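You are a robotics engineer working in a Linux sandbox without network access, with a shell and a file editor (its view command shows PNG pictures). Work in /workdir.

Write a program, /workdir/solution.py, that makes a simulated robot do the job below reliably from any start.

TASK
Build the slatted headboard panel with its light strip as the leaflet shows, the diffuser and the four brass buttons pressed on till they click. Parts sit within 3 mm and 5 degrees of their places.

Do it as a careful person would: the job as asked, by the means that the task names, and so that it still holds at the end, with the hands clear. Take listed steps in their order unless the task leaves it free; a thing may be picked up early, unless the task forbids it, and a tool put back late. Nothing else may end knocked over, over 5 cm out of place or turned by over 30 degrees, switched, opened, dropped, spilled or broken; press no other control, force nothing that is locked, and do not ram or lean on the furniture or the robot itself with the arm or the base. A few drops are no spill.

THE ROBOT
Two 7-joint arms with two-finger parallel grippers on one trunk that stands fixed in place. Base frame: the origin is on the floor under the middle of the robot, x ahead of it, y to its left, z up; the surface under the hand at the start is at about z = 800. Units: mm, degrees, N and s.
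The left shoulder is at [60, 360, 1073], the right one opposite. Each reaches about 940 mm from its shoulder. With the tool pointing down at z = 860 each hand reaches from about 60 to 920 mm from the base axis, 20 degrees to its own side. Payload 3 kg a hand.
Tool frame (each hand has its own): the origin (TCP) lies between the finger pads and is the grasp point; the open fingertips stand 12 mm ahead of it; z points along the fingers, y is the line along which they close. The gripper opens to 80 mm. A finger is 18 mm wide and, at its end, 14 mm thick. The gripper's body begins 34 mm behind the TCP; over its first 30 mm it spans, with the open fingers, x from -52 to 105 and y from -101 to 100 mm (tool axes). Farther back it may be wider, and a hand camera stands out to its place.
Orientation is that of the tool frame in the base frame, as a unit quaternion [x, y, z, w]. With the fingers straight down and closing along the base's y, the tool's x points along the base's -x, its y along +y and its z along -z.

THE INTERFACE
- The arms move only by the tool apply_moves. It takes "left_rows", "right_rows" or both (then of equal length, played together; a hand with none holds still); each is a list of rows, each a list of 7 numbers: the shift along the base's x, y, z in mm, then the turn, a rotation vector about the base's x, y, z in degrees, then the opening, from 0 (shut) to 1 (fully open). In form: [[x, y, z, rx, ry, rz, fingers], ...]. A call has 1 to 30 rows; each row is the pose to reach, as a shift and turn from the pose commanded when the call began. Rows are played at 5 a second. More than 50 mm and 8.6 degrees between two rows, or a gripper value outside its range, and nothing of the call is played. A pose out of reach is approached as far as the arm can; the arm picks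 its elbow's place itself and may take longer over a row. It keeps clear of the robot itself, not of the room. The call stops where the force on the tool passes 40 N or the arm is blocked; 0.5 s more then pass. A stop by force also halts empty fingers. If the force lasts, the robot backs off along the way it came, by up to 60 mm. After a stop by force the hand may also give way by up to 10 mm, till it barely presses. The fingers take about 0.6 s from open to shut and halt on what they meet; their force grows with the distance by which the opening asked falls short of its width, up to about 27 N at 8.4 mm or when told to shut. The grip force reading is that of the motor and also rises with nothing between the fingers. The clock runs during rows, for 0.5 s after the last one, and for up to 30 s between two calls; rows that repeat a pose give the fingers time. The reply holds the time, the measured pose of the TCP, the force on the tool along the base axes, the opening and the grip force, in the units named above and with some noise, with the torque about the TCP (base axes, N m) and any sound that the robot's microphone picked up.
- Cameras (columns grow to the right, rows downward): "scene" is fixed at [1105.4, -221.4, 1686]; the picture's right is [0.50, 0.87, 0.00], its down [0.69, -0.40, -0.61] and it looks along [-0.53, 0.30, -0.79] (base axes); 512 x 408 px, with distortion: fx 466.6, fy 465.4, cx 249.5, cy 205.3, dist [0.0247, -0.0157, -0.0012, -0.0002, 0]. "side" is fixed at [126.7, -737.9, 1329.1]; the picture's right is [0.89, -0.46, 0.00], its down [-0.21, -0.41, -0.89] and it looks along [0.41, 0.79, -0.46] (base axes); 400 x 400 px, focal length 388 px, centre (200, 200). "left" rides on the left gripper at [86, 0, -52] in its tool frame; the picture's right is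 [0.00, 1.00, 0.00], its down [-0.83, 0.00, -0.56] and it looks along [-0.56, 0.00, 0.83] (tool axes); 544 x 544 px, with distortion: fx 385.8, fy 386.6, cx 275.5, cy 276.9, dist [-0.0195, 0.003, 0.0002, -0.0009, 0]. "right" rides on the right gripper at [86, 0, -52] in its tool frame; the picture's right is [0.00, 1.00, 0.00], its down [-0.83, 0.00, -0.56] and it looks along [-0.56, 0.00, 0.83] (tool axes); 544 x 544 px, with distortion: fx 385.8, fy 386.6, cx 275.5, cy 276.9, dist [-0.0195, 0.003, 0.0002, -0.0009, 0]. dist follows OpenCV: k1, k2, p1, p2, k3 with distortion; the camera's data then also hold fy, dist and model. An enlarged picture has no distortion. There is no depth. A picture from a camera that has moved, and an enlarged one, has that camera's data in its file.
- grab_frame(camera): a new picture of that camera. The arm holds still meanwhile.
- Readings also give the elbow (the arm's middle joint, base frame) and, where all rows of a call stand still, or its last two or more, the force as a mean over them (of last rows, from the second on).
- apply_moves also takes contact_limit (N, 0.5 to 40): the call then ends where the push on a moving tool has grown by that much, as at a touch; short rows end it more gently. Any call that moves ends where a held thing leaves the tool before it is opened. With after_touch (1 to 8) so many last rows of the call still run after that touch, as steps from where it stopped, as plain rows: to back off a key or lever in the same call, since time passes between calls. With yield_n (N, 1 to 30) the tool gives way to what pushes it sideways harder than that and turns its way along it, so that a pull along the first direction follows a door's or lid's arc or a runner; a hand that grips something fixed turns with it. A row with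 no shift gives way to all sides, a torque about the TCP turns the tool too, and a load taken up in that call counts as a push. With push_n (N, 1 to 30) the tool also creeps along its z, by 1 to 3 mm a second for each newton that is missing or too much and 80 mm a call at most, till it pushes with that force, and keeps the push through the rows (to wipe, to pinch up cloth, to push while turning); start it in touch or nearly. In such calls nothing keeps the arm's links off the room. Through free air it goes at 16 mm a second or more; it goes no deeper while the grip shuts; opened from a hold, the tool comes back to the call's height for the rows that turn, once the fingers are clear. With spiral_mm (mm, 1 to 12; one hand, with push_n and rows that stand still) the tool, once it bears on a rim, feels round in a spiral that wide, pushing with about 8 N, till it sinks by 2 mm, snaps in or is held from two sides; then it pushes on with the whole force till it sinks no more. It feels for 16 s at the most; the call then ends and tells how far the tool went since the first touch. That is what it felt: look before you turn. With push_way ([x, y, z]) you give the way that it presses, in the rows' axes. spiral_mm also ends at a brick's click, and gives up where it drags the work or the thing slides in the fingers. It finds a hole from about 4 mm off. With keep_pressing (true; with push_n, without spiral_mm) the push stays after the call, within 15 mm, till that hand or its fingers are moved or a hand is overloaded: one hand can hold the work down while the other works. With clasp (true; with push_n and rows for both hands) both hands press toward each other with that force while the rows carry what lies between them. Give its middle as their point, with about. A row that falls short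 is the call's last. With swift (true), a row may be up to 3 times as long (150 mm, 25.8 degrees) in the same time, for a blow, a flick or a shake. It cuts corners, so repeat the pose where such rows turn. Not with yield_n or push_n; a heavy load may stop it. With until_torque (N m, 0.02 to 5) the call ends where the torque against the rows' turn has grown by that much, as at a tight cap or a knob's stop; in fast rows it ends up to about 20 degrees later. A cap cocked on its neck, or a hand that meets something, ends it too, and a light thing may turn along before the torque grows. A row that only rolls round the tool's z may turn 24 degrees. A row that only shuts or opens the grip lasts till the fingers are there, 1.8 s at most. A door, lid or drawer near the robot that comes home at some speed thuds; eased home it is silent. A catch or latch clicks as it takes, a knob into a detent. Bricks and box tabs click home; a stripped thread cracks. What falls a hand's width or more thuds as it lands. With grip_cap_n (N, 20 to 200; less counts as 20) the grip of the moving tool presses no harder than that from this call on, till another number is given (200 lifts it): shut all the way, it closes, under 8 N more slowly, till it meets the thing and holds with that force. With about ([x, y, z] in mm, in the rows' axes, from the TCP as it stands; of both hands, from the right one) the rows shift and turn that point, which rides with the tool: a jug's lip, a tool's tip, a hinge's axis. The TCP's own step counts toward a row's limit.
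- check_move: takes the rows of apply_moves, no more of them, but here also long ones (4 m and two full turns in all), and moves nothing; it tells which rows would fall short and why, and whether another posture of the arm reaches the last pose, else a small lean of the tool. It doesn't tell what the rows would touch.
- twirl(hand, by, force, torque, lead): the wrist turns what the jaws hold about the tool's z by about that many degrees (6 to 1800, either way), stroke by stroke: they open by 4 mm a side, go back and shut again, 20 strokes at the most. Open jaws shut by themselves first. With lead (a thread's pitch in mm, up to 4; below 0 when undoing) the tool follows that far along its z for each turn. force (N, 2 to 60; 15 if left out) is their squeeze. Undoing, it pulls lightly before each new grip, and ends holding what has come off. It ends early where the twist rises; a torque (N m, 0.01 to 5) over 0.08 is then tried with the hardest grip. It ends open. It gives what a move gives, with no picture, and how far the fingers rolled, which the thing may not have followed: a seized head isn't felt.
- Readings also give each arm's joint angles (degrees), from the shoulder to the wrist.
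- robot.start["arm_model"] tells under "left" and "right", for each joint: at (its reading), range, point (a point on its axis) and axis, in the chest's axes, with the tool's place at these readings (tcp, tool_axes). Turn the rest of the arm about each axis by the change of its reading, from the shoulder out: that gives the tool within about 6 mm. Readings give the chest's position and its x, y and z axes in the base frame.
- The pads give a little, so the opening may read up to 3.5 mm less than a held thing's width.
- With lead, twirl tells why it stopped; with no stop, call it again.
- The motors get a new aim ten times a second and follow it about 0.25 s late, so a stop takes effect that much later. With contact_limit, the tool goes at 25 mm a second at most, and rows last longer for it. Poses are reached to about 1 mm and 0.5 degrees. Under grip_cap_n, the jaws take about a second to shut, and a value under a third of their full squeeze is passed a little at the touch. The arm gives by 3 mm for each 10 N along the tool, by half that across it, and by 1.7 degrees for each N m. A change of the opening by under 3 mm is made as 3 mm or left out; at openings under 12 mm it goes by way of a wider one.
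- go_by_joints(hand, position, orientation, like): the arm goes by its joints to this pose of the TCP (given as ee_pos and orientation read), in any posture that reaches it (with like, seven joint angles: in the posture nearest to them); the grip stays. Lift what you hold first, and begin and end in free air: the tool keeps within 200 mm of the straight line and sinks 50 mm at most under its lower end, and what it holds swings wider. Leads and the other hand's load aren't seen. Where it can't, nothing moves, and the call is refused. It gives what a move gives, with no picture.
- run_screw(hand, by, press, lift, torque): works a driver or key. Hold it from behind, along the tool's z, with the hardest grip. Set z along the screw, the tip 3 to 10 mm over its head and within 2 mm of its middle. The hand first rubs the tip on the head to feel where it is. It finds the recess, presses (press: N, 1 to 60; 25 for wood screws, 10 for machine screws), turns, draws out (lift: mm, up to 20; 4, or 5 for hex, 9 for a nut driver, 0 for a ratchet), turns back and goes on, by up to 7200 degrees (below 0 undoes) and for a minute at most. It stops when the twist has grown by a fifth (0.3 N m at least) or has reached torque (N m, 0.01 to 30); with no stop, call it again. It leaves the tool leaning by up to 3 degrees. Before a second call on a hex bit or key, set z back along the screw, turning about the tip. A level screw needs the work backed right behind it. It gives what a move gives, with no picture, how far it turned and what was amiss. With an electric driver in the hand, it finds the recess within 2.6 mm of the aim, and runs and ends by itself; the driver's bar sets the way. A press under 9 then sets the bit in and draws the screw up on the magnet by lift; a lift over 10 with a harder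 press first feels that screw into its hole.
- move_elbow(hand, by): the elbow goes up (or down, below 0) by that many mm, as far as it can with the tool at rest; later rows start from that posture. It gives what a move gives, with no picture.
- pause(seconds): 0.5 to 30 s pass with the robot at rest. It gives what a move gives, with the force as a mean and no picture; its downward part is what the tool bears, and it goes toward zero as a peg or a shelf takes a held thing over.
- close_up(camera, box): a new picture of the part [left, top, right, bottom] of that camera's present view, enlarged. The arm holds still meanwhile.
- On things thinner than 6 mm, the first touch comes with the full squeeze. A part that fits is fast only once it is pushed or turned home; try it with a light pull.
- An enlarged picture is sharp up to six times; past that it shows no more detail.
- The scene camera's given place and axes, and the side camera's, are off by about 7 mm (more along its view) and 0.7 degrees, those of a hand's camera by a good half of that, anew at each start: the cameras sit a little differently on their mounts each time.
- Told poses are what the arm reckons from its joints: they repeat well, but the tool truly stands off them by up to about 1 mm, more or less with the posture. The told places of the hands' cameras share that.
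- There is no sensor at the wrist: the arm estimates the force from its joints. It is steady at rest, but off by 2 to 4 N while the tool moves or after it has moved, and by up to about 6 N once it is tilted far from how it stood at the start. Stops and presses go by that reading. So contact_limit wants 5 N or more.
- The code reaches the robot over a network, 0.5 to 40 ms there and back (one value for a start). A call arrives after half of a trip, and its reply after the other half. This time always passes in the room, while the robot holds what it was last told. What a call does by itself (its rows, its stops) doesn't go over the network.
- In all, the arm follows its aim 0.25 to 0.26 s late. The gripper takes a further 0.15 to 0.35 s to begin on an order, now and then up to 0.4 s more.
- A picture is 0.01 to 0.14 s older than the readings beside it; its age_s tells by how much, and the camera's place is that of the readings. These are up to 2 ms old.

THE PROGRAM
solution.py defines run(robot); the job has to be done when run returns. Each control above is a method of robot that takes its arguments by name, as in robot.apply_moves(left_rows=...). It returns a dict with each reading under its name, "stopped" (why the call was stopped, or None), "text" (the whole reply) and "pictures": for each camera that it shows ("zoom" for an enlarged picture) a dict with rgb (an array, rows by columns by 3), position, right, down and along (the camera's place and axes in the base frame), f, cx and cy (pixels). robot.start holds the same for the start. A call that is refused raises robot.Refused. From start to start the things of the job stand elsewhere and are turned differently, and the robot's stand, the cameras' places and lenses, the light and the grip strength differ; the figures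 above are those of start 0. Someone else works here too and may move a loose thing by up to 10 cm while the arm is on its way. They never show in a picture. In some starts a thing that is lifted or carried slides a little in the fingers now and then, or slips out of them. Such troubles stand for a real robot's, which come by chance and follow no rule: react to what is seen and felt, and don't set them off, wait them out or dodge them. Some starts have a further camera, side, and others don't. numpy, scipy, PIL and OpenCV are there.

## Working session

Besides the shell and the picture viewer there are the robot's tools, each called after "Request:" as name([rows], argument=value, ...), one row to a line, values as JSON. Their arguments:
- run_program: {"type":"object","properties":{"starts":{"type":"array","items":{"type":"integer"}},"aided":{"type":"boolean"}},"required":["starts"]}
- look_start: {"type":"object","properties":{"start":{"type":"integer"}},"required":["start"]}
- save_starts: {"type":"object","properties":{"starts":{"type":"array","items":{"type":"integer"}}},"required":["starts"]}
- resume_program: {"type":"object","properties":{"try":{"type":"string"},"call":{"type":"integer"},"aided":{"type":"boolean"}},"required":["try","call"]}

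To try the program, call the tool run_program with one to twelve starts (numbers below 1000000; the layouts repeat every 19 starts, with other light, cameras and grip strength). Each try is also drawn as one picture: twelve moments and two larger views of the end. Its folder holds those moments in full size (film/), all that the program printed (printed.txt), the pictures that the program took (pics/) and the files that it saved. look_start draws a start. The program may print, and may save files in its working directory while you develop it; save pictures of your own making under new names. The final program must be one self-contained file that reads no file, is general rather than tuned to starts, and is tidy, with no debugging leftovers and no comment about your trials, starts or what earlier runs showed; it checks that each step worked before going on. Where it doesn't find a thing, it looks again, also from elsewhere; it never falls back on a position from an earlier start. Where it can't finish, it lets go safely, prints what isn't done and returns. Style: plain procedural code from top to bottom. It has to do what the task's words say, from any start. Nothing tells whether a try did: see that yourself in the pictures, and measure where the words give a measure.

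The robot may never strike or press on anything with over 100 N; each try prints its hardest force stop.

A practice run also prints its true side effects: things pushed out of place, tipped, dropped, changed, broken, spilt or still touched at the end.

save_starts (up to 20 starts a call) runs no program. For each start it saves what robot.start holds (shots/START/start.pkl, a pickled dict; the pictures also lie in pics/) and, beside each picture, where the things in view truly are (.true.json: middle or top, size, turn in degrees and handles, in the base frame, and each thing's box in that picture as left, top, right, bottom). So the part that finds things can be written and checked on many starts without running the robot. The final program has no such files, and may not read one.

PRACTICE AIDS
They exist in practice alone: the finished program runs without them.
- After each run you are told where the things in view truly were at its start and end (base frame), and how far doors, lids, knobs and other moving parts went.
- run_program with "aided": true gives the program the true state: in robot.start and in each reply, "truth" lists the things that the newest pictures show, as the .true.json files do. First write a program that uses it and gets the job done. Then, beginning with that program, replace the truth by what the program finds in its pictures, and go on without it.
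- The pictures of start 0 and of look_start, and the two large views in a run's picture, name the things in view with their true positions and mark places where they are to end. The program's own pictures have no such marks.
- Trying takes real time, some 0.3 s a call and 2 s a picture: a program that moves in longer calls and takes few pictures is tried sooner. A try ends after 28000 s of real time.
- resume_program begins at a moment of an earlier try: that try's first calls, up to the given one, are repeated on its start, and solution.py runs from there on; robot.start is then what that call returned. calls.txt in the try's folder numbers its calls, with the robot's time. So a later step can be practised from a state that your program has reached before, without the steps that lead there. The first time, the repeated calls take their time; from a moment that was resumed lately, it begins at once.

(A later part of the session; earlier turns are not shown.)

```bash
cd /workdir && cat runs/013_start37*/log.txt | cut -c1-260; grep -n "commanded" -r runs/013*/log.txt | cut -c1-400 | head
```

```text
[5] leaflet [171.67  -2.59 -24.  ]
[15] calibrated left 5 [ 0.35 -2.19 -1.57 -0.38 -0.11 -0.    1.27 -0.81 -0.32 -0.    0.01  0.02] 0.28
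[19] drill [185.84 379.74 183.49]
[23] scan oak(-108,274|0.90) oak(-56,274|0.89) wal(45,274|0.78) oak(190,292|0.73) wal(-159,274|0.75) str(254,244|0.72) oak(-6,274|0.69) cha(-79,477|0.58) dif(257,212|0.55)
[34] calibrated right 5 [ 0.85 -0.8  -7.04 -0.38  0.11 -0.13  1.03 -0.91 -0.15 -0.   -0.    0.18] 0.14
[38] scan oak(-108,274|0.90) oak(-56,274|0.89) wal(45,274|0.78) oak(190,292|0.73) wal(-159,274|0.75) str(254,244|0.72) oak(-6,274|0.69) cha(-79,477|0.58) dif(257,212|0.55) rai(-36,-299|0.97) rai(-28,-372|0.94) bat(-28,-200|0.90) bat(-56,-243|0.88) but(-99,-489
[42] scan oak(-108,274|0.90) oak(-56,274|0.89) wal(45,274|0.78) oak(190,292|0.73) wal(-159,274|0.75) cha(-79,477|0.58) rai(-36,-299|0.97) rai(-28,-372|0.94) bat(-28,-200|0.90) bat(-56,-243|0.88) but(-99,-489|0.76) but(-141,-467|0.81) but(156,-368|0.80) but(-81
[42] leaflet [172.66  -2.06 -24.  ]
[42] ==== step 0 batten cpu 73
[46] inspect batten [ -28.4 -199.9   -1.4] yaw 0.1 tilt 0.6 clarity 0.85
[48] pick batten right cost 12.1 play 9 hold [-18.   0.   9.] pitch 0.0 fix [ 0.76 -0.04  0.72] 0.44 support 0.84 343
[51]   gap 21.7
[54]   hold change [ 0.5  -0.74 -0.28] [ 0.15  0.16 -0.03] merit 0.8 9
[56]   hover miss [-0.14 -0.1 ]
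[57]   lowered [0.35 0.08 0.77] [-2.8, -1.4, 4.8] False
[63]   seated batten [0.4  0.01 0.79] [-0.02 -0.99 -0.07] 0.79
[63] ==== step 1 batten cpu 81
[67] inspect batten [ -56.2 -242.9   -1.5] yaw 177.0 tilt 0.6 clarity 0.85
[69] pick batten right cost 14.63 play 4 hold [-18.   0.   9.] pitch 0.0 fix [ 0.35 -0.32  0.63] 0.58 support 0.82 336
[70] SHORT right [ -74. -242.   28.] 9.77 0.44 stopped in row 2 (right hand): the force on the tool passed its limit at 40 N (the readings are from after the stop); the commanded pose is now the measured one [41.6, -3.3, -19.2, 161.0, -2.3, 22.0, 27.7] 61.22
[72]   gap 21.7
[75]   hold change [ 0.03 -0.61  0.16] [ 0.1   0.01 -0.17] merit 0.79 9
[77]   hover miss [0.3  0.02]
[78]   lowered [0.17 0.36 1.18] [-2.4, -1.2, 1.7] True
[84]   seated batten [0.1  0.42 0.59] [ 0.   -0.14  0.25] 0.8
[84] ==== step 2 channel cpu 87
[89] inspect channel [-79.2 476.2 -14.5] yaw 1.3 tilt 93.0 clarity 0.58
[92] pick channel left cost 17.65 play 16 hold [-66.   0.  15.] pitch 90.0 fix [-1.39  0.42  1.43] 0.6 support 0.78 137
[95]   gap 17.7
[98] UNWIND left [72.0, -37.1, -99.3, 145.3, -53.3, 44.2, -163.2] [0.2, -9.1, -21.4, 147.3, -0.9, 42.7, -199.1] (np.float64(0.3096989324610623), np.float64(0.09702260579556303))
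[100]   hold change [ 0.91 -0.32  0.24] [-0.21 -0.73 -0.4 ] merit 0.71 9
[104] pick channel right cost 0 play 18 hold [-41.52  -0.    12.9 ] pitch 0.0 fix [ 1.27 -1.34 -0.05] 0.61 support 0.83 190
[107]   gap 19.6
[111] aside channel [ -30. -230.   -3.] 0.0
[113] UNWIND right [124.7, -75.0, -95.4, 136.5, -68.2, 31.6, -109.9] [-55.3, 72.5, 84.1, 136.9, -65.4, 29.5, -111.7] (np.float64(0.30600164027005206), np.float64(0.14882198102851352))
[115]   hold change [0.33 0.22 0.42] [ 0.8  -0.69  0.21] merit 0.76 9
[117]   lowered [0.69 0.25 0.29] [-1.4, -0.3, 5.7] False
[121] UNWIND right [-65.4, 50.6, 81.9, 140.1, -67.3, 55.4, -115.0] [42.2, -5.6, -22.1, 144.2, -3.1, 40.0, -157.4] (np.float64(0.2254625283893401), np.float64(0.3088813774874345))
[125] inspect channel [ -29.4 -230.7   -2.1] yaw -0.1 tilt 2.3 clarity 0.90
[127] pick channel right cost 1.54 play 16 hold [-8.  0.  9.] pitch 0.0 fix [ 0.18  0.26 -0.64] 0.6 support 0.92 178
[130]   gap 19.6
[133]   hold change [ 0.29 -0.43  0.49] [ 0.49  0.52 -0.  ] merit 0.83 1.2
[136]   hover miss [0.29 0.  ]
[137]   lowered [-0.36  0.58 -0.08] [-1.3, 0.6, 3.4] False
[143]   seated channel [-0.51  0.42 -0.39] [ 0.64 -0.02 -0.01] 0.91
[143] ==== step 3 strip cpu 98
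[147] inspect strip [-157.6   88.    -6.3] yaw 90.1 tilt 0.7 clarity 0.97
[149] pick strip right cost 3.61 play 16 hold [-15.    0.   12.8] pitch 0.0 fix [-0.18 -0.06  0.52] 0.11 support 0.98 130
[152]   gap 11.0
[155]   hold change [ 0.01 -0.07  0.43] [0.11 0.28 0.01] merit 0.84 1.2
[157]   hover miss [ 0.14 -0.01]
[158]   lowered [-0.26  0.91  0.19] [-2.0, -0.1, 3.9] False
[164]   seated strip [ 0.19  1.09 -0.55] [ 2.13 -0.15  0.22] 0.95
[164] ==== step 4 diffuser cpu 99
[168] inspect diffuser [-158.3  -87.9   -6.6] yaw 90.0 tilt 0.2 clarity 0.90
[171] pick diffuser left cost 7.5 play 16 hold [-8.   0.   9.5] pitch 0.0 fix [ 0.53 -0.88  0.07] 0.23 support 0.98 75
[174]   gap 19.6
[177]   hold change [ 0.54  0.42 -0.26] [-0.11  0.03  0.17] merit 0.92 1.2
[178]   hover miss [-0.05 -0.21]
[179]   lowered [ 0.2  -0.37  0.72] [-1.5, 0.3, 3.9] False
[184]   SOUND ['heard: snap']
[184]   press 16 -0.08 [-0.8, 0.5, 0.7]
[189]   seated diffuser [ 0.45 -0.48 -0.3 ] [-0.69 -0.07 -0.13] 0.94
[189] ==== step 5 oak slat cpu 101
[193] inspect oak slat [ -5.6 274.9   2.3] yaw 90.0 tilt 1.3 clarity 0.78
[195] pick oak slat left cost 1.67 play 16 hold [-8.  -0.  13.5] pitch 0.0 fix [ 0.28 -0.41  0.05] 0.3 support 0.93 75
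[198]   gap 19.4
[201]   hold change [ 0.2   0.03 -0.63] [ 0.56 -0.67  0.09] merit 0.82 1.2
[202]   hover miss [-0.13  0.35]
[203]   lowered [ 0.6  -0.65  9.08] [-1.8, 0.1, -0.9] True
[204]   felt [-1.42  2.61 -1.17] [-0.1, -0.6, 0.5] stopped in row 2 (left hand): it sank and bears again, or is held from two sides; the commanded pose is now the measured one ["left joints allow a turn about the tool's z of: [110.0, -290.0]", 'the left tool w
[210]   seated oak slat [-1.58  1.91 -0.74] [-1.43 -0.32  0.05] 0.9
[213]   press 10 -0.39 [-0.3, 0.1, 0.7]
[218]   seated oak slat [-1.61  1.81 -0.58] [-1.61 -0.25  0.05] 0.9
[222] inspect oak slat [ -25.9 -106.5   19.1] yaw 0.1 tilt 2.5 clarity 0.59
[224] pick oak slat left cost 1.58 play 16 hold [-8.   0.  13.5] pitch 0.0 fix [ 0.48  0.19 -0.24] 0.22 support 0.71 66
[227]   gap 19.6
[230]   hold not seen 0.37
[230] aside oak slat [ -30.  -230.     1.5] 0.0
[232]   hold not seen 0.35
[234]   lowered [0.75 0.1  0.81] [0.4, -0.4, 3.3] False
[240] inspect oak slat [-56.6 274.8   2.1] yaw 90.0 tilt 1.2 clarity 0.79
[242] pick oak slat left cost 2.51 play 16 hold [-8.   0.  13.5] pitch 0.0 fix [ 0.24 -0.54  0.13] 0.47 support 0.93 75
[245]   gap 19.4
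[248]   hold change [ 0.26 -0.13 -0.16] [ 0.44 -0.51  0.02] merit 0.85 1.2
[249]   hover miss [-0.08 -0.07]
[250]   lowered [0.63 0.03 9.44] [-1.2, 0.0, 0.3] True
[251]   felt [-1.22  2.71 -0.59] [-0.5, 1.0, 1.7] stopped in row 2 (left hand): it sank and bears again, or is held from two sides; the commanded pose is now the measured one ["left joints allow a turn about the tool's z of: [110.0, -290.0]", 'the left tool we
[257]   seated oak slat [-1.67  2.03 -0.39] [-1.64 -0.22  0.1 ] 0.9
[261] inspect oak slat [  -5.7 -231.6    2. ] yaw 0.1 tilt 2.4 clarity 0.86
[265] inspect oak slat [  -5.6 -231.1    2.3] yaw 0.0 tilt 1.0 clarity 0.78
[267] pick oak slat left cost 1.62 play 16 hold [-8.  -0.  13.5] pitch 0.0 fix [-0.01  0.08 -0.22] 0.33 support 0.7 75
[270]   gap 19.4
[273]   hold change [ 0.31 -0.21 -0.14] [ 0.93 -0.58 -0.15] merit 0.76 9
[275] SHORT left [   8. -108.   49.] 9.82 0.41 None [30.8, 26.0, 15.3, 113.7, -9.0, 40.8, -128.6] 118.9
[279]   hover miss [ 1.24 -1.  ]
[280]   lowered [ 1.71 -0.2  16.96] [-2.2, 0.0, -0.3] True
[281]   felt [ 2.53  2.7  16.64] [-3.0, 1.4, 6.7] None ["left joints allow a turn about the tool's z of: [110.0, -290.0]", 'the left tool went since the first touch: [0.8, 2.9, -0.1]', 'stops so far: 1, the hardest at 40 N']
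[283] SHORT left [  10. -105.   69.] 4.48 0.84 None [28.3, 25.5, 17.6, 113.9, -9.8, 41.7, -128.3] 125.32
[285]   hold change [0.09 0.43 9.52] [-0.66  0.23  0.1 ] merit 0.75 9
[287] SHORT left [   8. -108.   40.] 8.6 0.6 None [29.3, 27.3, 17.0, 113.8, -11.6, 39.8, -126.6] 117.23
[291] SHORT left [   8. -108.   40.] 4.63 0.17 None [29.4, 28.1, 16.9, 113.2, -11.9, 40.3, -126.6] 117.23
[291]   hover miss [ 1.2  -0.94]
[292]   lowered [ 1.51 -1.21 21.24] [-2.1, -1.3, 2.7] True
[293]   felt [-0.28 -1.92 20.82] [3.9, 5.9, 6.4] None ["left joints allow a turn about the tool's z of: [110.0, -290.0]", 'the left tool went since the first touch: [-1.7, -0.8, -0.3]', 'stops so far: 2, the hardest at 43 N']
[295] SHORT left [   7. -110.   59.] 5.08 0.74 None [28.0, 26.8, 19.1, 113.5, -12.8, 41.3, -125.4] 124.37
[297]   hold change [-0.63  0.02  5.44] [-0.19  0.28  0.01] merit 0.74 9
[299] SHORT left [   8. -108.   34.] 9.8 0.52 None [27.4, 28.4, 18.8, 113.1, -13.0, 40.5, -125.6] 115.3
[303]   hover miss [ 0.84 -0.48]
[304]   lowered [ 0.64 -0.47 13.64] [-1.0, -1.4, 0.9] True
[305]   felt [-0.76  2.92 13.92] [0.1, -2.2, 0.1] stopped in row 2 (left hand): it sank and bears again, or is held from two sides; the commanded pose is now the measured one ["left joints allow a turn about the tool's z of: [110.0, -290.0]", 'the left tool we
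[308]   hold change [ 0.17 -0.04 13.59] [-0.62  0.76  0.12] merit 0.8 9
[309] SHORT left [   8. -108.   21.] 20.26 0.66 stopped in row 4 (left hand): the force on the tool passed its limit at 40 N (the readings are from after the stop); the commanded pose is now the measured one [27.2, 28.7, 19.2, 113.4, -15.4, 39.5, -124.5] 110.5
[310] SHORT left [   8. -108.   22.] 13.66 0.53 stopped in row 3 (left hand): the force on the tool passed its limit at 40 N (the readings are from after the stop); the commanded pose is now the measured one [27.1, 29.2, 19.1, 113.5, -15.9, 39.0, -124.3] 111.0
[312] SHORT left [   8. -108.   21.] 14.24 0.94 None [27.0, 29.4, 19.2, 113.5, -16.1, 38.4, -124.2] 110.58
[312]   hover miss [ 2.71 -0.23]
[313]   lowered [ 2.71 -1.02 31.38] [-3.3, 0.6, 5.0] True
[314]   felt [ 0.2   1.72 21.58] [-1.1, 0.4, 2.6] stopped in row 2 (left hand): it sank and bears again, or is held from two sides; the commanded pose is now the measured one ["left joints allow a turn about the tool's z of: [110.0, -290.0]", 'the left tool we
[315] NO SPARE PLACE
[322] inspect oak slat [ -18.1 -110.9   31. ] yaw 2.0 tilt 20.1 clarity 0.51
[324] pick oak slat left cost 1.58 play 16 hold [-8.   0.  13.5] pitch 0.0 fix [ 0.85 -0.56  0.21] 0.15 support 0.22 142
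[332] inspect oak slat [-107.7  274.6    2. ] yaw 90.0 tilt 1.2 clarity 0.80
[335] pick oak slat right cost 7.42 play 16 hold [-8.  -0.  13.5] pitch 0.0 fix [ 0.61 -1.65 -0.09] 0.38 support 0.94 76
[338]   gap 19.4
[341] SHORT right [  -8. -108.   69.] 11.28 0.53 None [22.2, 7.6, 12.0, 137.4, -2.7, 34.6, 36.5] 100.94
[342] SHORT right [  -8. -108.   69.] 7.66 0.64 stopped in row 2 (right hand): the force on the tool passed its limit at 40 N (the readings are from after the stop); the commanded pose is now the measured one [22.1, 7.9, 11.9, 137.5, -2.8, 34.2, 36.9] 100.94
[342] aside oak slat [ -30.  -230.     1.5] 0.0
[344]   hold change [-1.31 -0.52  9.6 ] [ 0.09  0.5  -0.06] merit 0.8 9
[347]   lowered [ 0.48  0.54 -0.01] [-2.7, -0.7, 4.9] False
[353] inspect oak slat [ -29.1 -229.6    2.1] yaw 0.2 tilt 0.2 clarity 0.81
[355] pick oak slat right cost 1.61 play 16 hold [-8.   0.  13.5] pitch 0.0 fix [ 0.14  0.48 -0.04] 0.48 support 0.73 75
[358]   gap 19.4
[361] SHORT right [   8. -108.   70.] 10.71 0.44 None [36.8, 9.4, -3.3, 134.5, 0.5, 35.8, -146.9] 104.41
[364]   hold change [-0.35 -0.32 15.13] [-0.27  0.42  0.17] merit 0.84 9
[365] SHORT right [   8. -108.   35.] 27.71 0.44 stopped in row 3 (right hand): the force on the tool passed its limit at 41 N (the readings are from after the stop); the commanded pose is now the measured one [40.3, 11.3, -6.7, 135.2, 2.6, 32.8, -148.4] 88.12
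[366] SHORT right [   8. -108.   36.] 17.05 0.68 stopped in row 3 (right hand): the force on the tool passed its limit at 40 N (the readings are from after the stop); the commanded pose is now the measured one [39.7, 12.9, -6.0, 134.9, 3.0, 31.3, -148.9] 88.72
[368] SHORT right [   8. -108.   35.] 16.86 0.93 None [39.5, 13.1, -5.9, 135.1, 2.8, 30.7, -148.8] 88.12
[368]   hover miss [3.34 2.69]
[369]   lowered [ 3.75  2.99 33.14] [-1.9, -0.7, 4.4] True
[370]   felt [ 4.06  6.01 33.15] [-3.7, 0.8, 8.6] None ["right joints allow a turn about the tool's z of: [300.0, -70.0]", 'the right tool went since the first touch: [0.0, 3.3, 0.0]', 'stops so far: 9, the hardest at 46 N']
[374]   hold not seen 0.26
[374] aside oak slat [ -30.  -230.     1.5] 0.0
[377]   hold not seen 0.28
[379]   lowered [ 0.03 -0.1   7.48] [-1.7, -0.1, 0.4] True
[385] inspect oak slat [ -30.9 -233.5    3.2] yaw -0.1 tilt 0.3 clarity 0.55
[387] pick oak slat right cost 1.39 play 16 hold [-8.  -0.  13.5] pitch 0.0 fix [-1.11  1.55 -0.09] 0.49 support 0.46 75
[392] inspect oak slat [190.1 293.1  -3.2] yaw 169.1 tilt 4.9 clarity 0.78
[394] pick oak slat left cost 43.43 play 16 hold [ 5.97  0.   30.91] pitch 36.0 fix [-0.09 -0.85 -0.49] 0.19 support 0.72 63
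[396] SHORT left [170. 298.  40.] 11.27 0.91 None [163.8, -22.9, -164.2, 136.8, -12.8, -9.4, -181.3] 33.49
[400] UNWIND left [158.2, -19.8, -158.4, 137.4, -11.9, -5.8, -182.3] [33.9, -12.8, -36.3, 165.0, -14.7, -4.0, -179.8] (np.float64(0.8338631770602697), np.float64(0.32456919539319834))
[404] inspect oak slat [190.  292.8  -3.2] yaw 169.2 tilt 5.0 clarity 0.77
[407] pick oak slat left cost 43.34 play 16 hold [ 5.97  0.   30.91] pitch 36.0 fix [-0.08 -0.7  -0.48] 0.16 support 0.76 63
[410]   gap 19.4
[414] UNWIND left [163.7, -20.6, -159.2, 137.4, 11.9, -7.9, -201.8] [29.4, -11.9, -30.2, 165.5, -11.9, -5.7, -180.7] (np.float64(0.45104647251117463), np.float64(0.19908638003001417))
[416]   hold change [ 0.01  0.11 -0.31] [-0.   -0.17 -0.1 ] merit 0.76 9
[418] SHORT left [ -24. -108.   57.] 7.97 0.51 None [-64.2, -41.7, 119.4, 132.5, 16.4, 8.1, -127.7] 84.09
[420]   hover miss [-0.16 -0.73]
[421]   lowered [-0.5   0.14 16.59] [-1.8, 0.8, 2.1] True
[422]   felt [-0.51  2.72 16.4 ] [-0.9, 0.1, 6.8] None ["left joints allow a turn about the tool's z of: [140.0, -280.0]", 'the left tool went since the first touch: [-0.3, 3.0, 0.0]', 'stops so far: 9, the hardest at 46 N']
[426] UNWIND left [-63.4, -39.7, 117.5, 133.5, 11.3, 9.1, -125.2] [85.5, 12.7, -36.1, 129.7, -52.9, 26.0, -82.8] (np.float64(0.31216191209961236), np.float64(0.2784675098909802))
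[428]   hold change [-0.    0.11  9.86] [ 0.04  0.39 -0.09] merit 0.83 5
[430] SHORT left [ -24. -108.   48.] 9.14 0.55 None [83.8, 24.1, -35.8, 127.8, -57.7, 16.8, -72.9] 82.89
[434]   hover miss [-0.4 -1.2]
[435]   lowered [-0.21  0.57 15.99] [0.0, 1.8, 1.8] True
[436]   felt [-4.19 -1.32 15.76] [0.0, 2.6, 6.3] None ["left joints allow a turn about the tool's z of: [140.0, -280.0]", 'the left tool went since the first touch: [-3.7, -0.9, 0.0]', 'stops so far: 9, the hardest at 46 N']
[440]   hold not seen 0.34
[440] aside oak slat [-165.  -120.     1.5] 0.0
[442]   hold not seen 0.0
[444]   lowered [ 0.18 -0.32 -2.05] [0.3, 0.9, -0.3] False
[447] ==== step 5 oak slat cpu 175
runs/013_start19/log.txt:49:[146]   felt [0.26 3.9  0.65] [-0.1, -2.2, -0.9] stopped in row 2 (left hand): it sank and bears again, or is held from two sides; the commanded pose is now the measured one ["left joints allow a turn about the tool's z of: [270.0, -130.0]", 'the left tool went since the first touch: [-0.6, 3.9, -4.6]', 'stopped in row 2 (left hand): it sank and bears again, or is held 
runs/013_start20/log.txt:58:[172] SHORT left [ -5. 283.  60.] 2.22 0.17 stopped in row 4 (left hand): the held thing left the tool; the commanded pose is now the measured one [23.2, -0.2, -10.1, 152.3, -0.1, 26.8, -77.0] 81.86
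runs/013_start20/log.txt:76:[218]   felt [ 0.34 -0.32 -0.98] [-1.7, -0.7, 0.5] stopped in row 2 (left hand): it sank and bears again, or is held from two sides; the commanded pose is now the measured one ["left joints allow a turn about the tool's z of: [290.0, -110.0]", 'the left tool went since the first touch: [-0.1, -0.5, -8.8]', 'stopped in row 2 (left hand): it sank and bears again, or is he
runs/013_start20/log.txt:83:[235] SHORT left [-35.  36.  69.] 262.3 7.37 stopped in row 8 (left hand): the held thing left the tool; the commanded pose is now the measured one [12.4, 0.2, 9.9, 115.6, 0.4, 67.6, 15.2] 104.89
runs/013_start20/log.txt:92:[256]   felt [-2.33  1.61  2.3 ] [0.3, -2.2, 0.0] stopped in row 2 (left hand): it sank and bears again, or is held from two sides; the commanded pose is now the measured one ["left joints allow a turn about the tool's z of: [290.0, -120.0]", 'the left tool went since the first touch: [-2.3, 1.9, 0.0]', 'stopped in row 2 (left hand): it sank and bears again, or is held 
runs/013_start20/log.txt:96:[262]   felt [-0.11  0.38  1.19] [-1.3, -1.0, 0.3] stopped in row 2 (left hand): it sank and bears again, or is held from two sides; the commanded pose is now the measured one ["left joints allow a turn about the tool's z of: [290.0, -80.0]", 'the left tool went since the first touch: [-0.8, 0.4, -11.7]', 'stopped in row 2 (left hand): it sank and bears again, or is hel
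runs/013_start20/log.txt:121:[330]   felt [-0.28 -0.68 -0.9 ] [0.7, 0.1, 2.1] stopped in row 2 (right hand): it sank and bears again, or is held from two sides; the commanded pose is now the measured one ["right joints allow a turn about the tool's z of: [110.0, -290.0]", 'the right tool went since the first touch: [-0.3, -0.2, -8.6]', 'stopped in row 2 (right hand): it sank and bears again, or is
runs/013_start20/log.txt:144:[388] SHORT right [ 140. -249.   46.] 40.81 0.14 stopped in row 2 (right hand): the force on the tool passed its limit at 40 N (the readings are from after the stop); the commanded pose is now the measured one [-68.0, 65.7, 64.3, 128.0, -148.2, 26.0, -96.2] 27.66
runs/013_start20/log.txt:156:[414]   felt [-0.21 -0.76  1.81] [0.2, -0.7, -0.4] stopped in row 2 (right hand): it sank and bears again, or is held from two sides; the commanded pose is now the measured one ["right joints allow a turn about the tool's z of: [150.0, -170.0]", 'the right tool went since the first touch: [0.0, -0.7, -0.6]', 'heard: snap', 'stops so far: 1, the hardest at 40 N', 'stopp
runs/013_start23/log.txt:16:[59]   felt [-0.83 -1.26  1.  ] [4.5, -0.5, 1.1] stopped in row 2 (right hand): it sank and bears again, or is held from two sides; the commanded pose is now the measured one ["right joints allow a turn about the tool's z of: [170.0, -180.0]", 'the right tool went since the first touch: [-1.2, -1.8, -0.1]', 'stopped in row 2 (right hand): it sank and bears again, or is 
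```

```bash
cd /workdir && for r in 010_start40 012_start41 013_start41 013_start20; do echo == $r; grep -E "hold change|LOST|not seen|SHORT|inspect|support 0\.[0-4]" runs/$r/log.txt | cut -c1-150 | awk '{printf "%s\n",$0}' | head -70; done | grep -vE "hold change \[ ?-?0\.[0-9]* +-?0\.[0-9]* +-?0\.[0-9]* *\] \[ ?-?0\.[0-9]* +-?0\.[0-9]* +-?0" | cut -c1-130
```

```text
== 010_start40
== 012_start41
[47] inspect batten [ -27.5 -200.3   -1.3] yaw 0.0 tilt 0.3 clarity 0.76
[68] inspect batten [ -27.2 -253.2   -1.5] yaw 0.1 tilt 0.2 clarity 0.80
[79] inspect batten [ -27.2 -253.    -1.3] yaw 0.0 tilt 0.2 clarity 0.78
[90] inspect batten [ -27.3 -253.2   -1.1] yaw -0.0 tilt 0.2 clarity 0.78
[96] SHORT left [ -10. -253.   57.] 1.1 0.3 stopped in row 4 (left hand): the held thing left the tool; the commanded pose is now 
[96] LOST batten [ -27.48 -252.71   42.92] 0.0
[106] inspect batten [ -26.4 -253.1   -0.9] yaw -0.3 tilt 0.3 clarity 0.77
[114]   hold change [0.49 0.1  1.47] [0.01 0.02 0.03] merit 0.76 9
[126] inspect channel [-91.6 448.9  -1.9] yaw 158.2 tilt 1.1 clarity 0.72
[146] inspect strip [-158.3   87.6   -5.2] yaw 90.0 tilt 1.1 clarity 0.97
[155]   hold change [-0.22 -0.82 -1.82] [0.02 2.69 0.09] merit 0.87 1.2
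[169] inspect diffuser [-158.   -87.9   -7.3] yaw 90.0 tilt 0.0 clarity 0.84
[194] inspect oak slat [ -5.8 275.3   2.1] yaw 89.9 tilt 1.1 clarity 0.79
[217] inspect oak slat [-57. 275.   2.] yaw 89.9 tilt 1.3 clarity 0.79
== 013_start41
[47] inspect batten [ -27.5 -200.1   -1.3] yaw 0.0 tilt 0.3 clarity 0.78
[68] inspect batten [ -27.4 -252.9   -1.1] yaw 0.0 tilt 0.2 clarity 0.79
[89] inspect channel [-91.6 449.2  -3. ] yaw 158.0 tilt 0.9 clarity 0.70
[113] inspect strip [-158.4   87.4   -6.1] yaw 90.0 tilt 0.5 clarity 0.96
[136] inspect diffuser [-157.8  -87.7   -7.1] yaw 90.0 tilt 0.3 clarity 0.87
[162] inspect oak slat [ -6.1 275.1   2.2] yaw 89.9 tilt 1.4 clarity 0.82
[182] inspect oak slat [-57.2 275.    2. ] yaw 90.0 tilt 1.0 clarity 0.77
[202] inspect oak slat [ 95.9 275.6   2.1] yaw 89.9 tilt 1.3 clarity 0.79
[222] inspect oak slat [-108.1  274.6    2.1] yaw 89.9 tilt 0.8 clarity 0.78
[243] inspect walnut slat [ 45.  275.3   2.1] yaw 90.0 tilt 1.6 clarity 0.81
[263] inspect walnut slat [-159.   274.5    2.3] yaw 90.0 tilt 0.1 clarity 0.82
[272]   hold change [-1.16 -0.4   1.52] [0.01 0.27 0.49] merit 0.58 9
[285] inspect rail [ -26.7 -308.7    5.2] yaw -176.7 tilt 88.3 clarity 0.67
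[287] pick rail right cost 0.0 play 16 hold [-54.    -0.     8.16] pitch 90.0 fix [-0.04 -0.06 -0.66] 0.14 support 0.45 66
[291] inspect rail [ -28.5 -371.6    7.7] yaw -0.0 tilt 1.2 clarity 0.94
[311] inspect rail [ -26.1 -308.9    6. ] yaw -176.8 tilt 88.1 clarity 0.64
[313] pick rail right cost 0.0 play 16 hold [-54.     0.     8.16] pitch 90.0 fix [ 0.16  0.04 -1.09] 0.26 support 0.49 66
[317] inspect rail [ -26.3 -308.9    5.5] yaw -176.7 tilt 88.0 clarity 0.66
[319] pick rail right cost 0.0 play 16 hold [-54.     0.     8.16] pitch 90.0 fix [-0.07 -0.02 -0.84] 0.14 support 0.48 66
[323] inspect rail [ -26.5 -308.9    5.5] yaw -176.7 tilt 88.0 clarity 0.67
[325] pick rail right cost 0.0 play 16 hold [-54.     0.     8.16] pitch 90.0 fix [-0.26  0.14 -1.14] 0.17 support 0.47 66
[329] inspect rail [ -27.4 -302.7    0.6] yaw 3.3 tilt 73.1 clarity 0.91
[337]   hold not seen 0.0
[339]   hold not seen 0.0
[347] inspect rail [-159.1  120.5    4.5] yaw 89.4 tilt 87.3 clarity 0.73
[355]   hold not seen 0.0
[357]   hold not seen 0.0
[365] inspect rail [-160.1  120.7    3.5] yaw 89.2 tilt 87.1 clarity 0.75
[373]   hold not seen 0.0
[375]   hold not seen 0.0
[383] inspect rail [-159.   120.4    3.5] yaw 89.5 tilt 87.2 clarity 0.74
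[391]   hold not seen 0.0
[393]   hold not seen 0.0
[402] inspect rail [-159.1  120.4    4.5] yaw 89.5 tilt 87.4 clarity 0.75
[410]   hold not seen 0.0
[412]   hold not seen 0.0
[420] inspect rail [-159.5  119.9    3.7] yaw 89.2 tilt 87.1 clarity 0.75
[428]   hold not seen 0.0
[430]   hold not seen 0.0
[438] inspect rail [-159.7  120.2    4.1] yaw 89.5 tilt 87.3 clarity 0.74
[446]   hold not seen 0.0
[449]   hold not seen 0.0
== 013_start20
[46] inspect batten [ -28.6 -199.4   -0.9] yaw 0.1 tilt 0.6 clarity 0.81
[66] inspect batten [ -28.9 -252.6   -1.4] yaw 0.0 tilt 0.1 clarity 0.81
[87] inspect channel [-24.  454.7  -3.1] yaw 62.1 tilt 9.7 clarity 0.68
[108] inspect strip [-158.3   88.    -5.4] yaw 90.0 tilt 0.5 clarity 0.94
[110] pick strip left cost 7.47 play 16 hold [-2.02 -0.   14.3 ] pitch 12.0 fix [ 0.37 -0.53  0.05] 0.29 support 0.13 122
[122] inspect strip [-130.4  180.5   -6. ] yaw 89.1 tilt 1.1 clarity 0.91
[142] inspect diffuser [-157.3  -88.    -8. ] yaw 90.0 tilt 0.4 clarity 0.89
[166] inspect oak slat [ -5.6 274.9   1.8] yaw 89.9 tilt 1.1 clarity 0.80
[172] SHORT left [ -5. 283.  60.] 2.22 0.17 stopped in row 4 (left hand): the held thing left the tool; the commanded pose is now 
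[172] LOST oak slat [ -4.89 276.29  44.93] 0.0
[182] inspect oak slat [ -6.  275.7   2. ] yaw 89.1 tilt 1.1 clarity 0.80
[204] inspect oak slat [-56.7 274.6   1.7] yaw 90.0 tilt 1.2 clarity 0.82
[228] inspect oak slat [181.4 247.8  -2.1] yaw 169.6 tilt 5.2 clarity 0.75
[235] SHORT left [-35.  36.  69.] 262.3 7.37 stopped in row 8 (left hand): the held thing left the tool; the commanded pose is now
[235] LOST oak slat [113.84 169.67 245.08] 0.0
[245] inspect oak slat [ 70.7 135.2  13.8] yaw 87.9 tilt 1.0 clarity 0.83
[253]   hold change [0.74 0.4  0.29] [ 0.12 -2.27 -0.41] merit 0.66 9
[272] inspect oak slat [ 99.3 396.2   1.9] yaw 102.8 tilt 1.5 clarity 0.81
[280]   hold change [ 1.73 -0.49 -2.48] [ 0.08 -4.09 -0.13] merit 0.78 9
[294] inspect walnut slat [ 45.6 275.1   2.3] yaw 90.0 tilt 1.7 clarity 0.78
[316] inspect walnut slat [-168.3  338.2    2. ] yaw 75.1 tilt 0.3 clarity 0.83
[340] inspect rail [ -28.9 -309.7    7.6] yaw 0.0 tilt 0.1 clarity 0.91
[360] inspect rail [ -28.8 -371.4    7.4] yaw 0.0 tilt 0.5 clarity 0.94
[382] inspect button [ 144.7 -248.3  -16. ] yaw 0.0 tilt 1.2 clarity 0.84
[388] SHORT right [ 140. -249.   46.] 40.81 0.14 stopped in row 2 (right hand): the force on the tool passed its limit at 40 N (th
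[388] LOST button [ 144.76 -247.49  -12.08] 0.0
[402] inspect button [ 144.5 -247.8  -15.4] yaw 0.0 tilt 0.6 clarity 0.83
[410]   hold change [ 0.33 -0.11  1.03] [0.22 5.66 0.  ] merit 0.77 9
[424] inspect button [ -13.  -469.2  -13.4] yaw -88.0 tilt 86.9 clarity 0.79
[441] inspect button [-165.3  120.7   -2.4] yaw -0.0 tilt 0.8 clarity 0.88
[449]   hold change [ 1.67 -0.28 -0.73] [ 0.03 -5.61  0.  ] merit 0.85 5
[466] inspect button [ 104.6 -489.3  -15.5] yaw -0.0 tilt 0.5 clarity 0.84
[475] inspect button [ 104.5 -489.4  -16. ] yaw 0.0 tilt 0.8 clarity 0.84
[484] inspect button [ 103.5 -489.7  -16.2] yaw -0.0 tilt 0.8 clarity 0.86
[493] inspect button [ 103.1 -489.5  -15.2] yaw -0.0 tilt 0.9 clarity 0.83
[503] inspect button [ 103.4 -489.7  -15.8] yaw 0.0 tilt 0.7 clarity 0.85
[513] inspect button [ 103.4 -489.6  -15.6] yaw 0.0 tilt 0.7 clarity 0.86
[522] inspect button [ 103.4 -489.8  -15.3] yaw -0.0 tilt 0.8 clarity 0.84
[531] inspect button [ 103.3 -489.7  -15.5] yaw 0.0 tilt 1.1 clarity 0.84
[540] inspect button [ 103.5 -489.8  -16.1] yaw -0.0 tilt 0.9 clarity 0.87
[549] inspect button [ 103.2 -489.6  -15.6] yaw 0.0 tilt 1.0 clarity 0.86grep: runs/010_start40/log.txt: No such file or directory
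```

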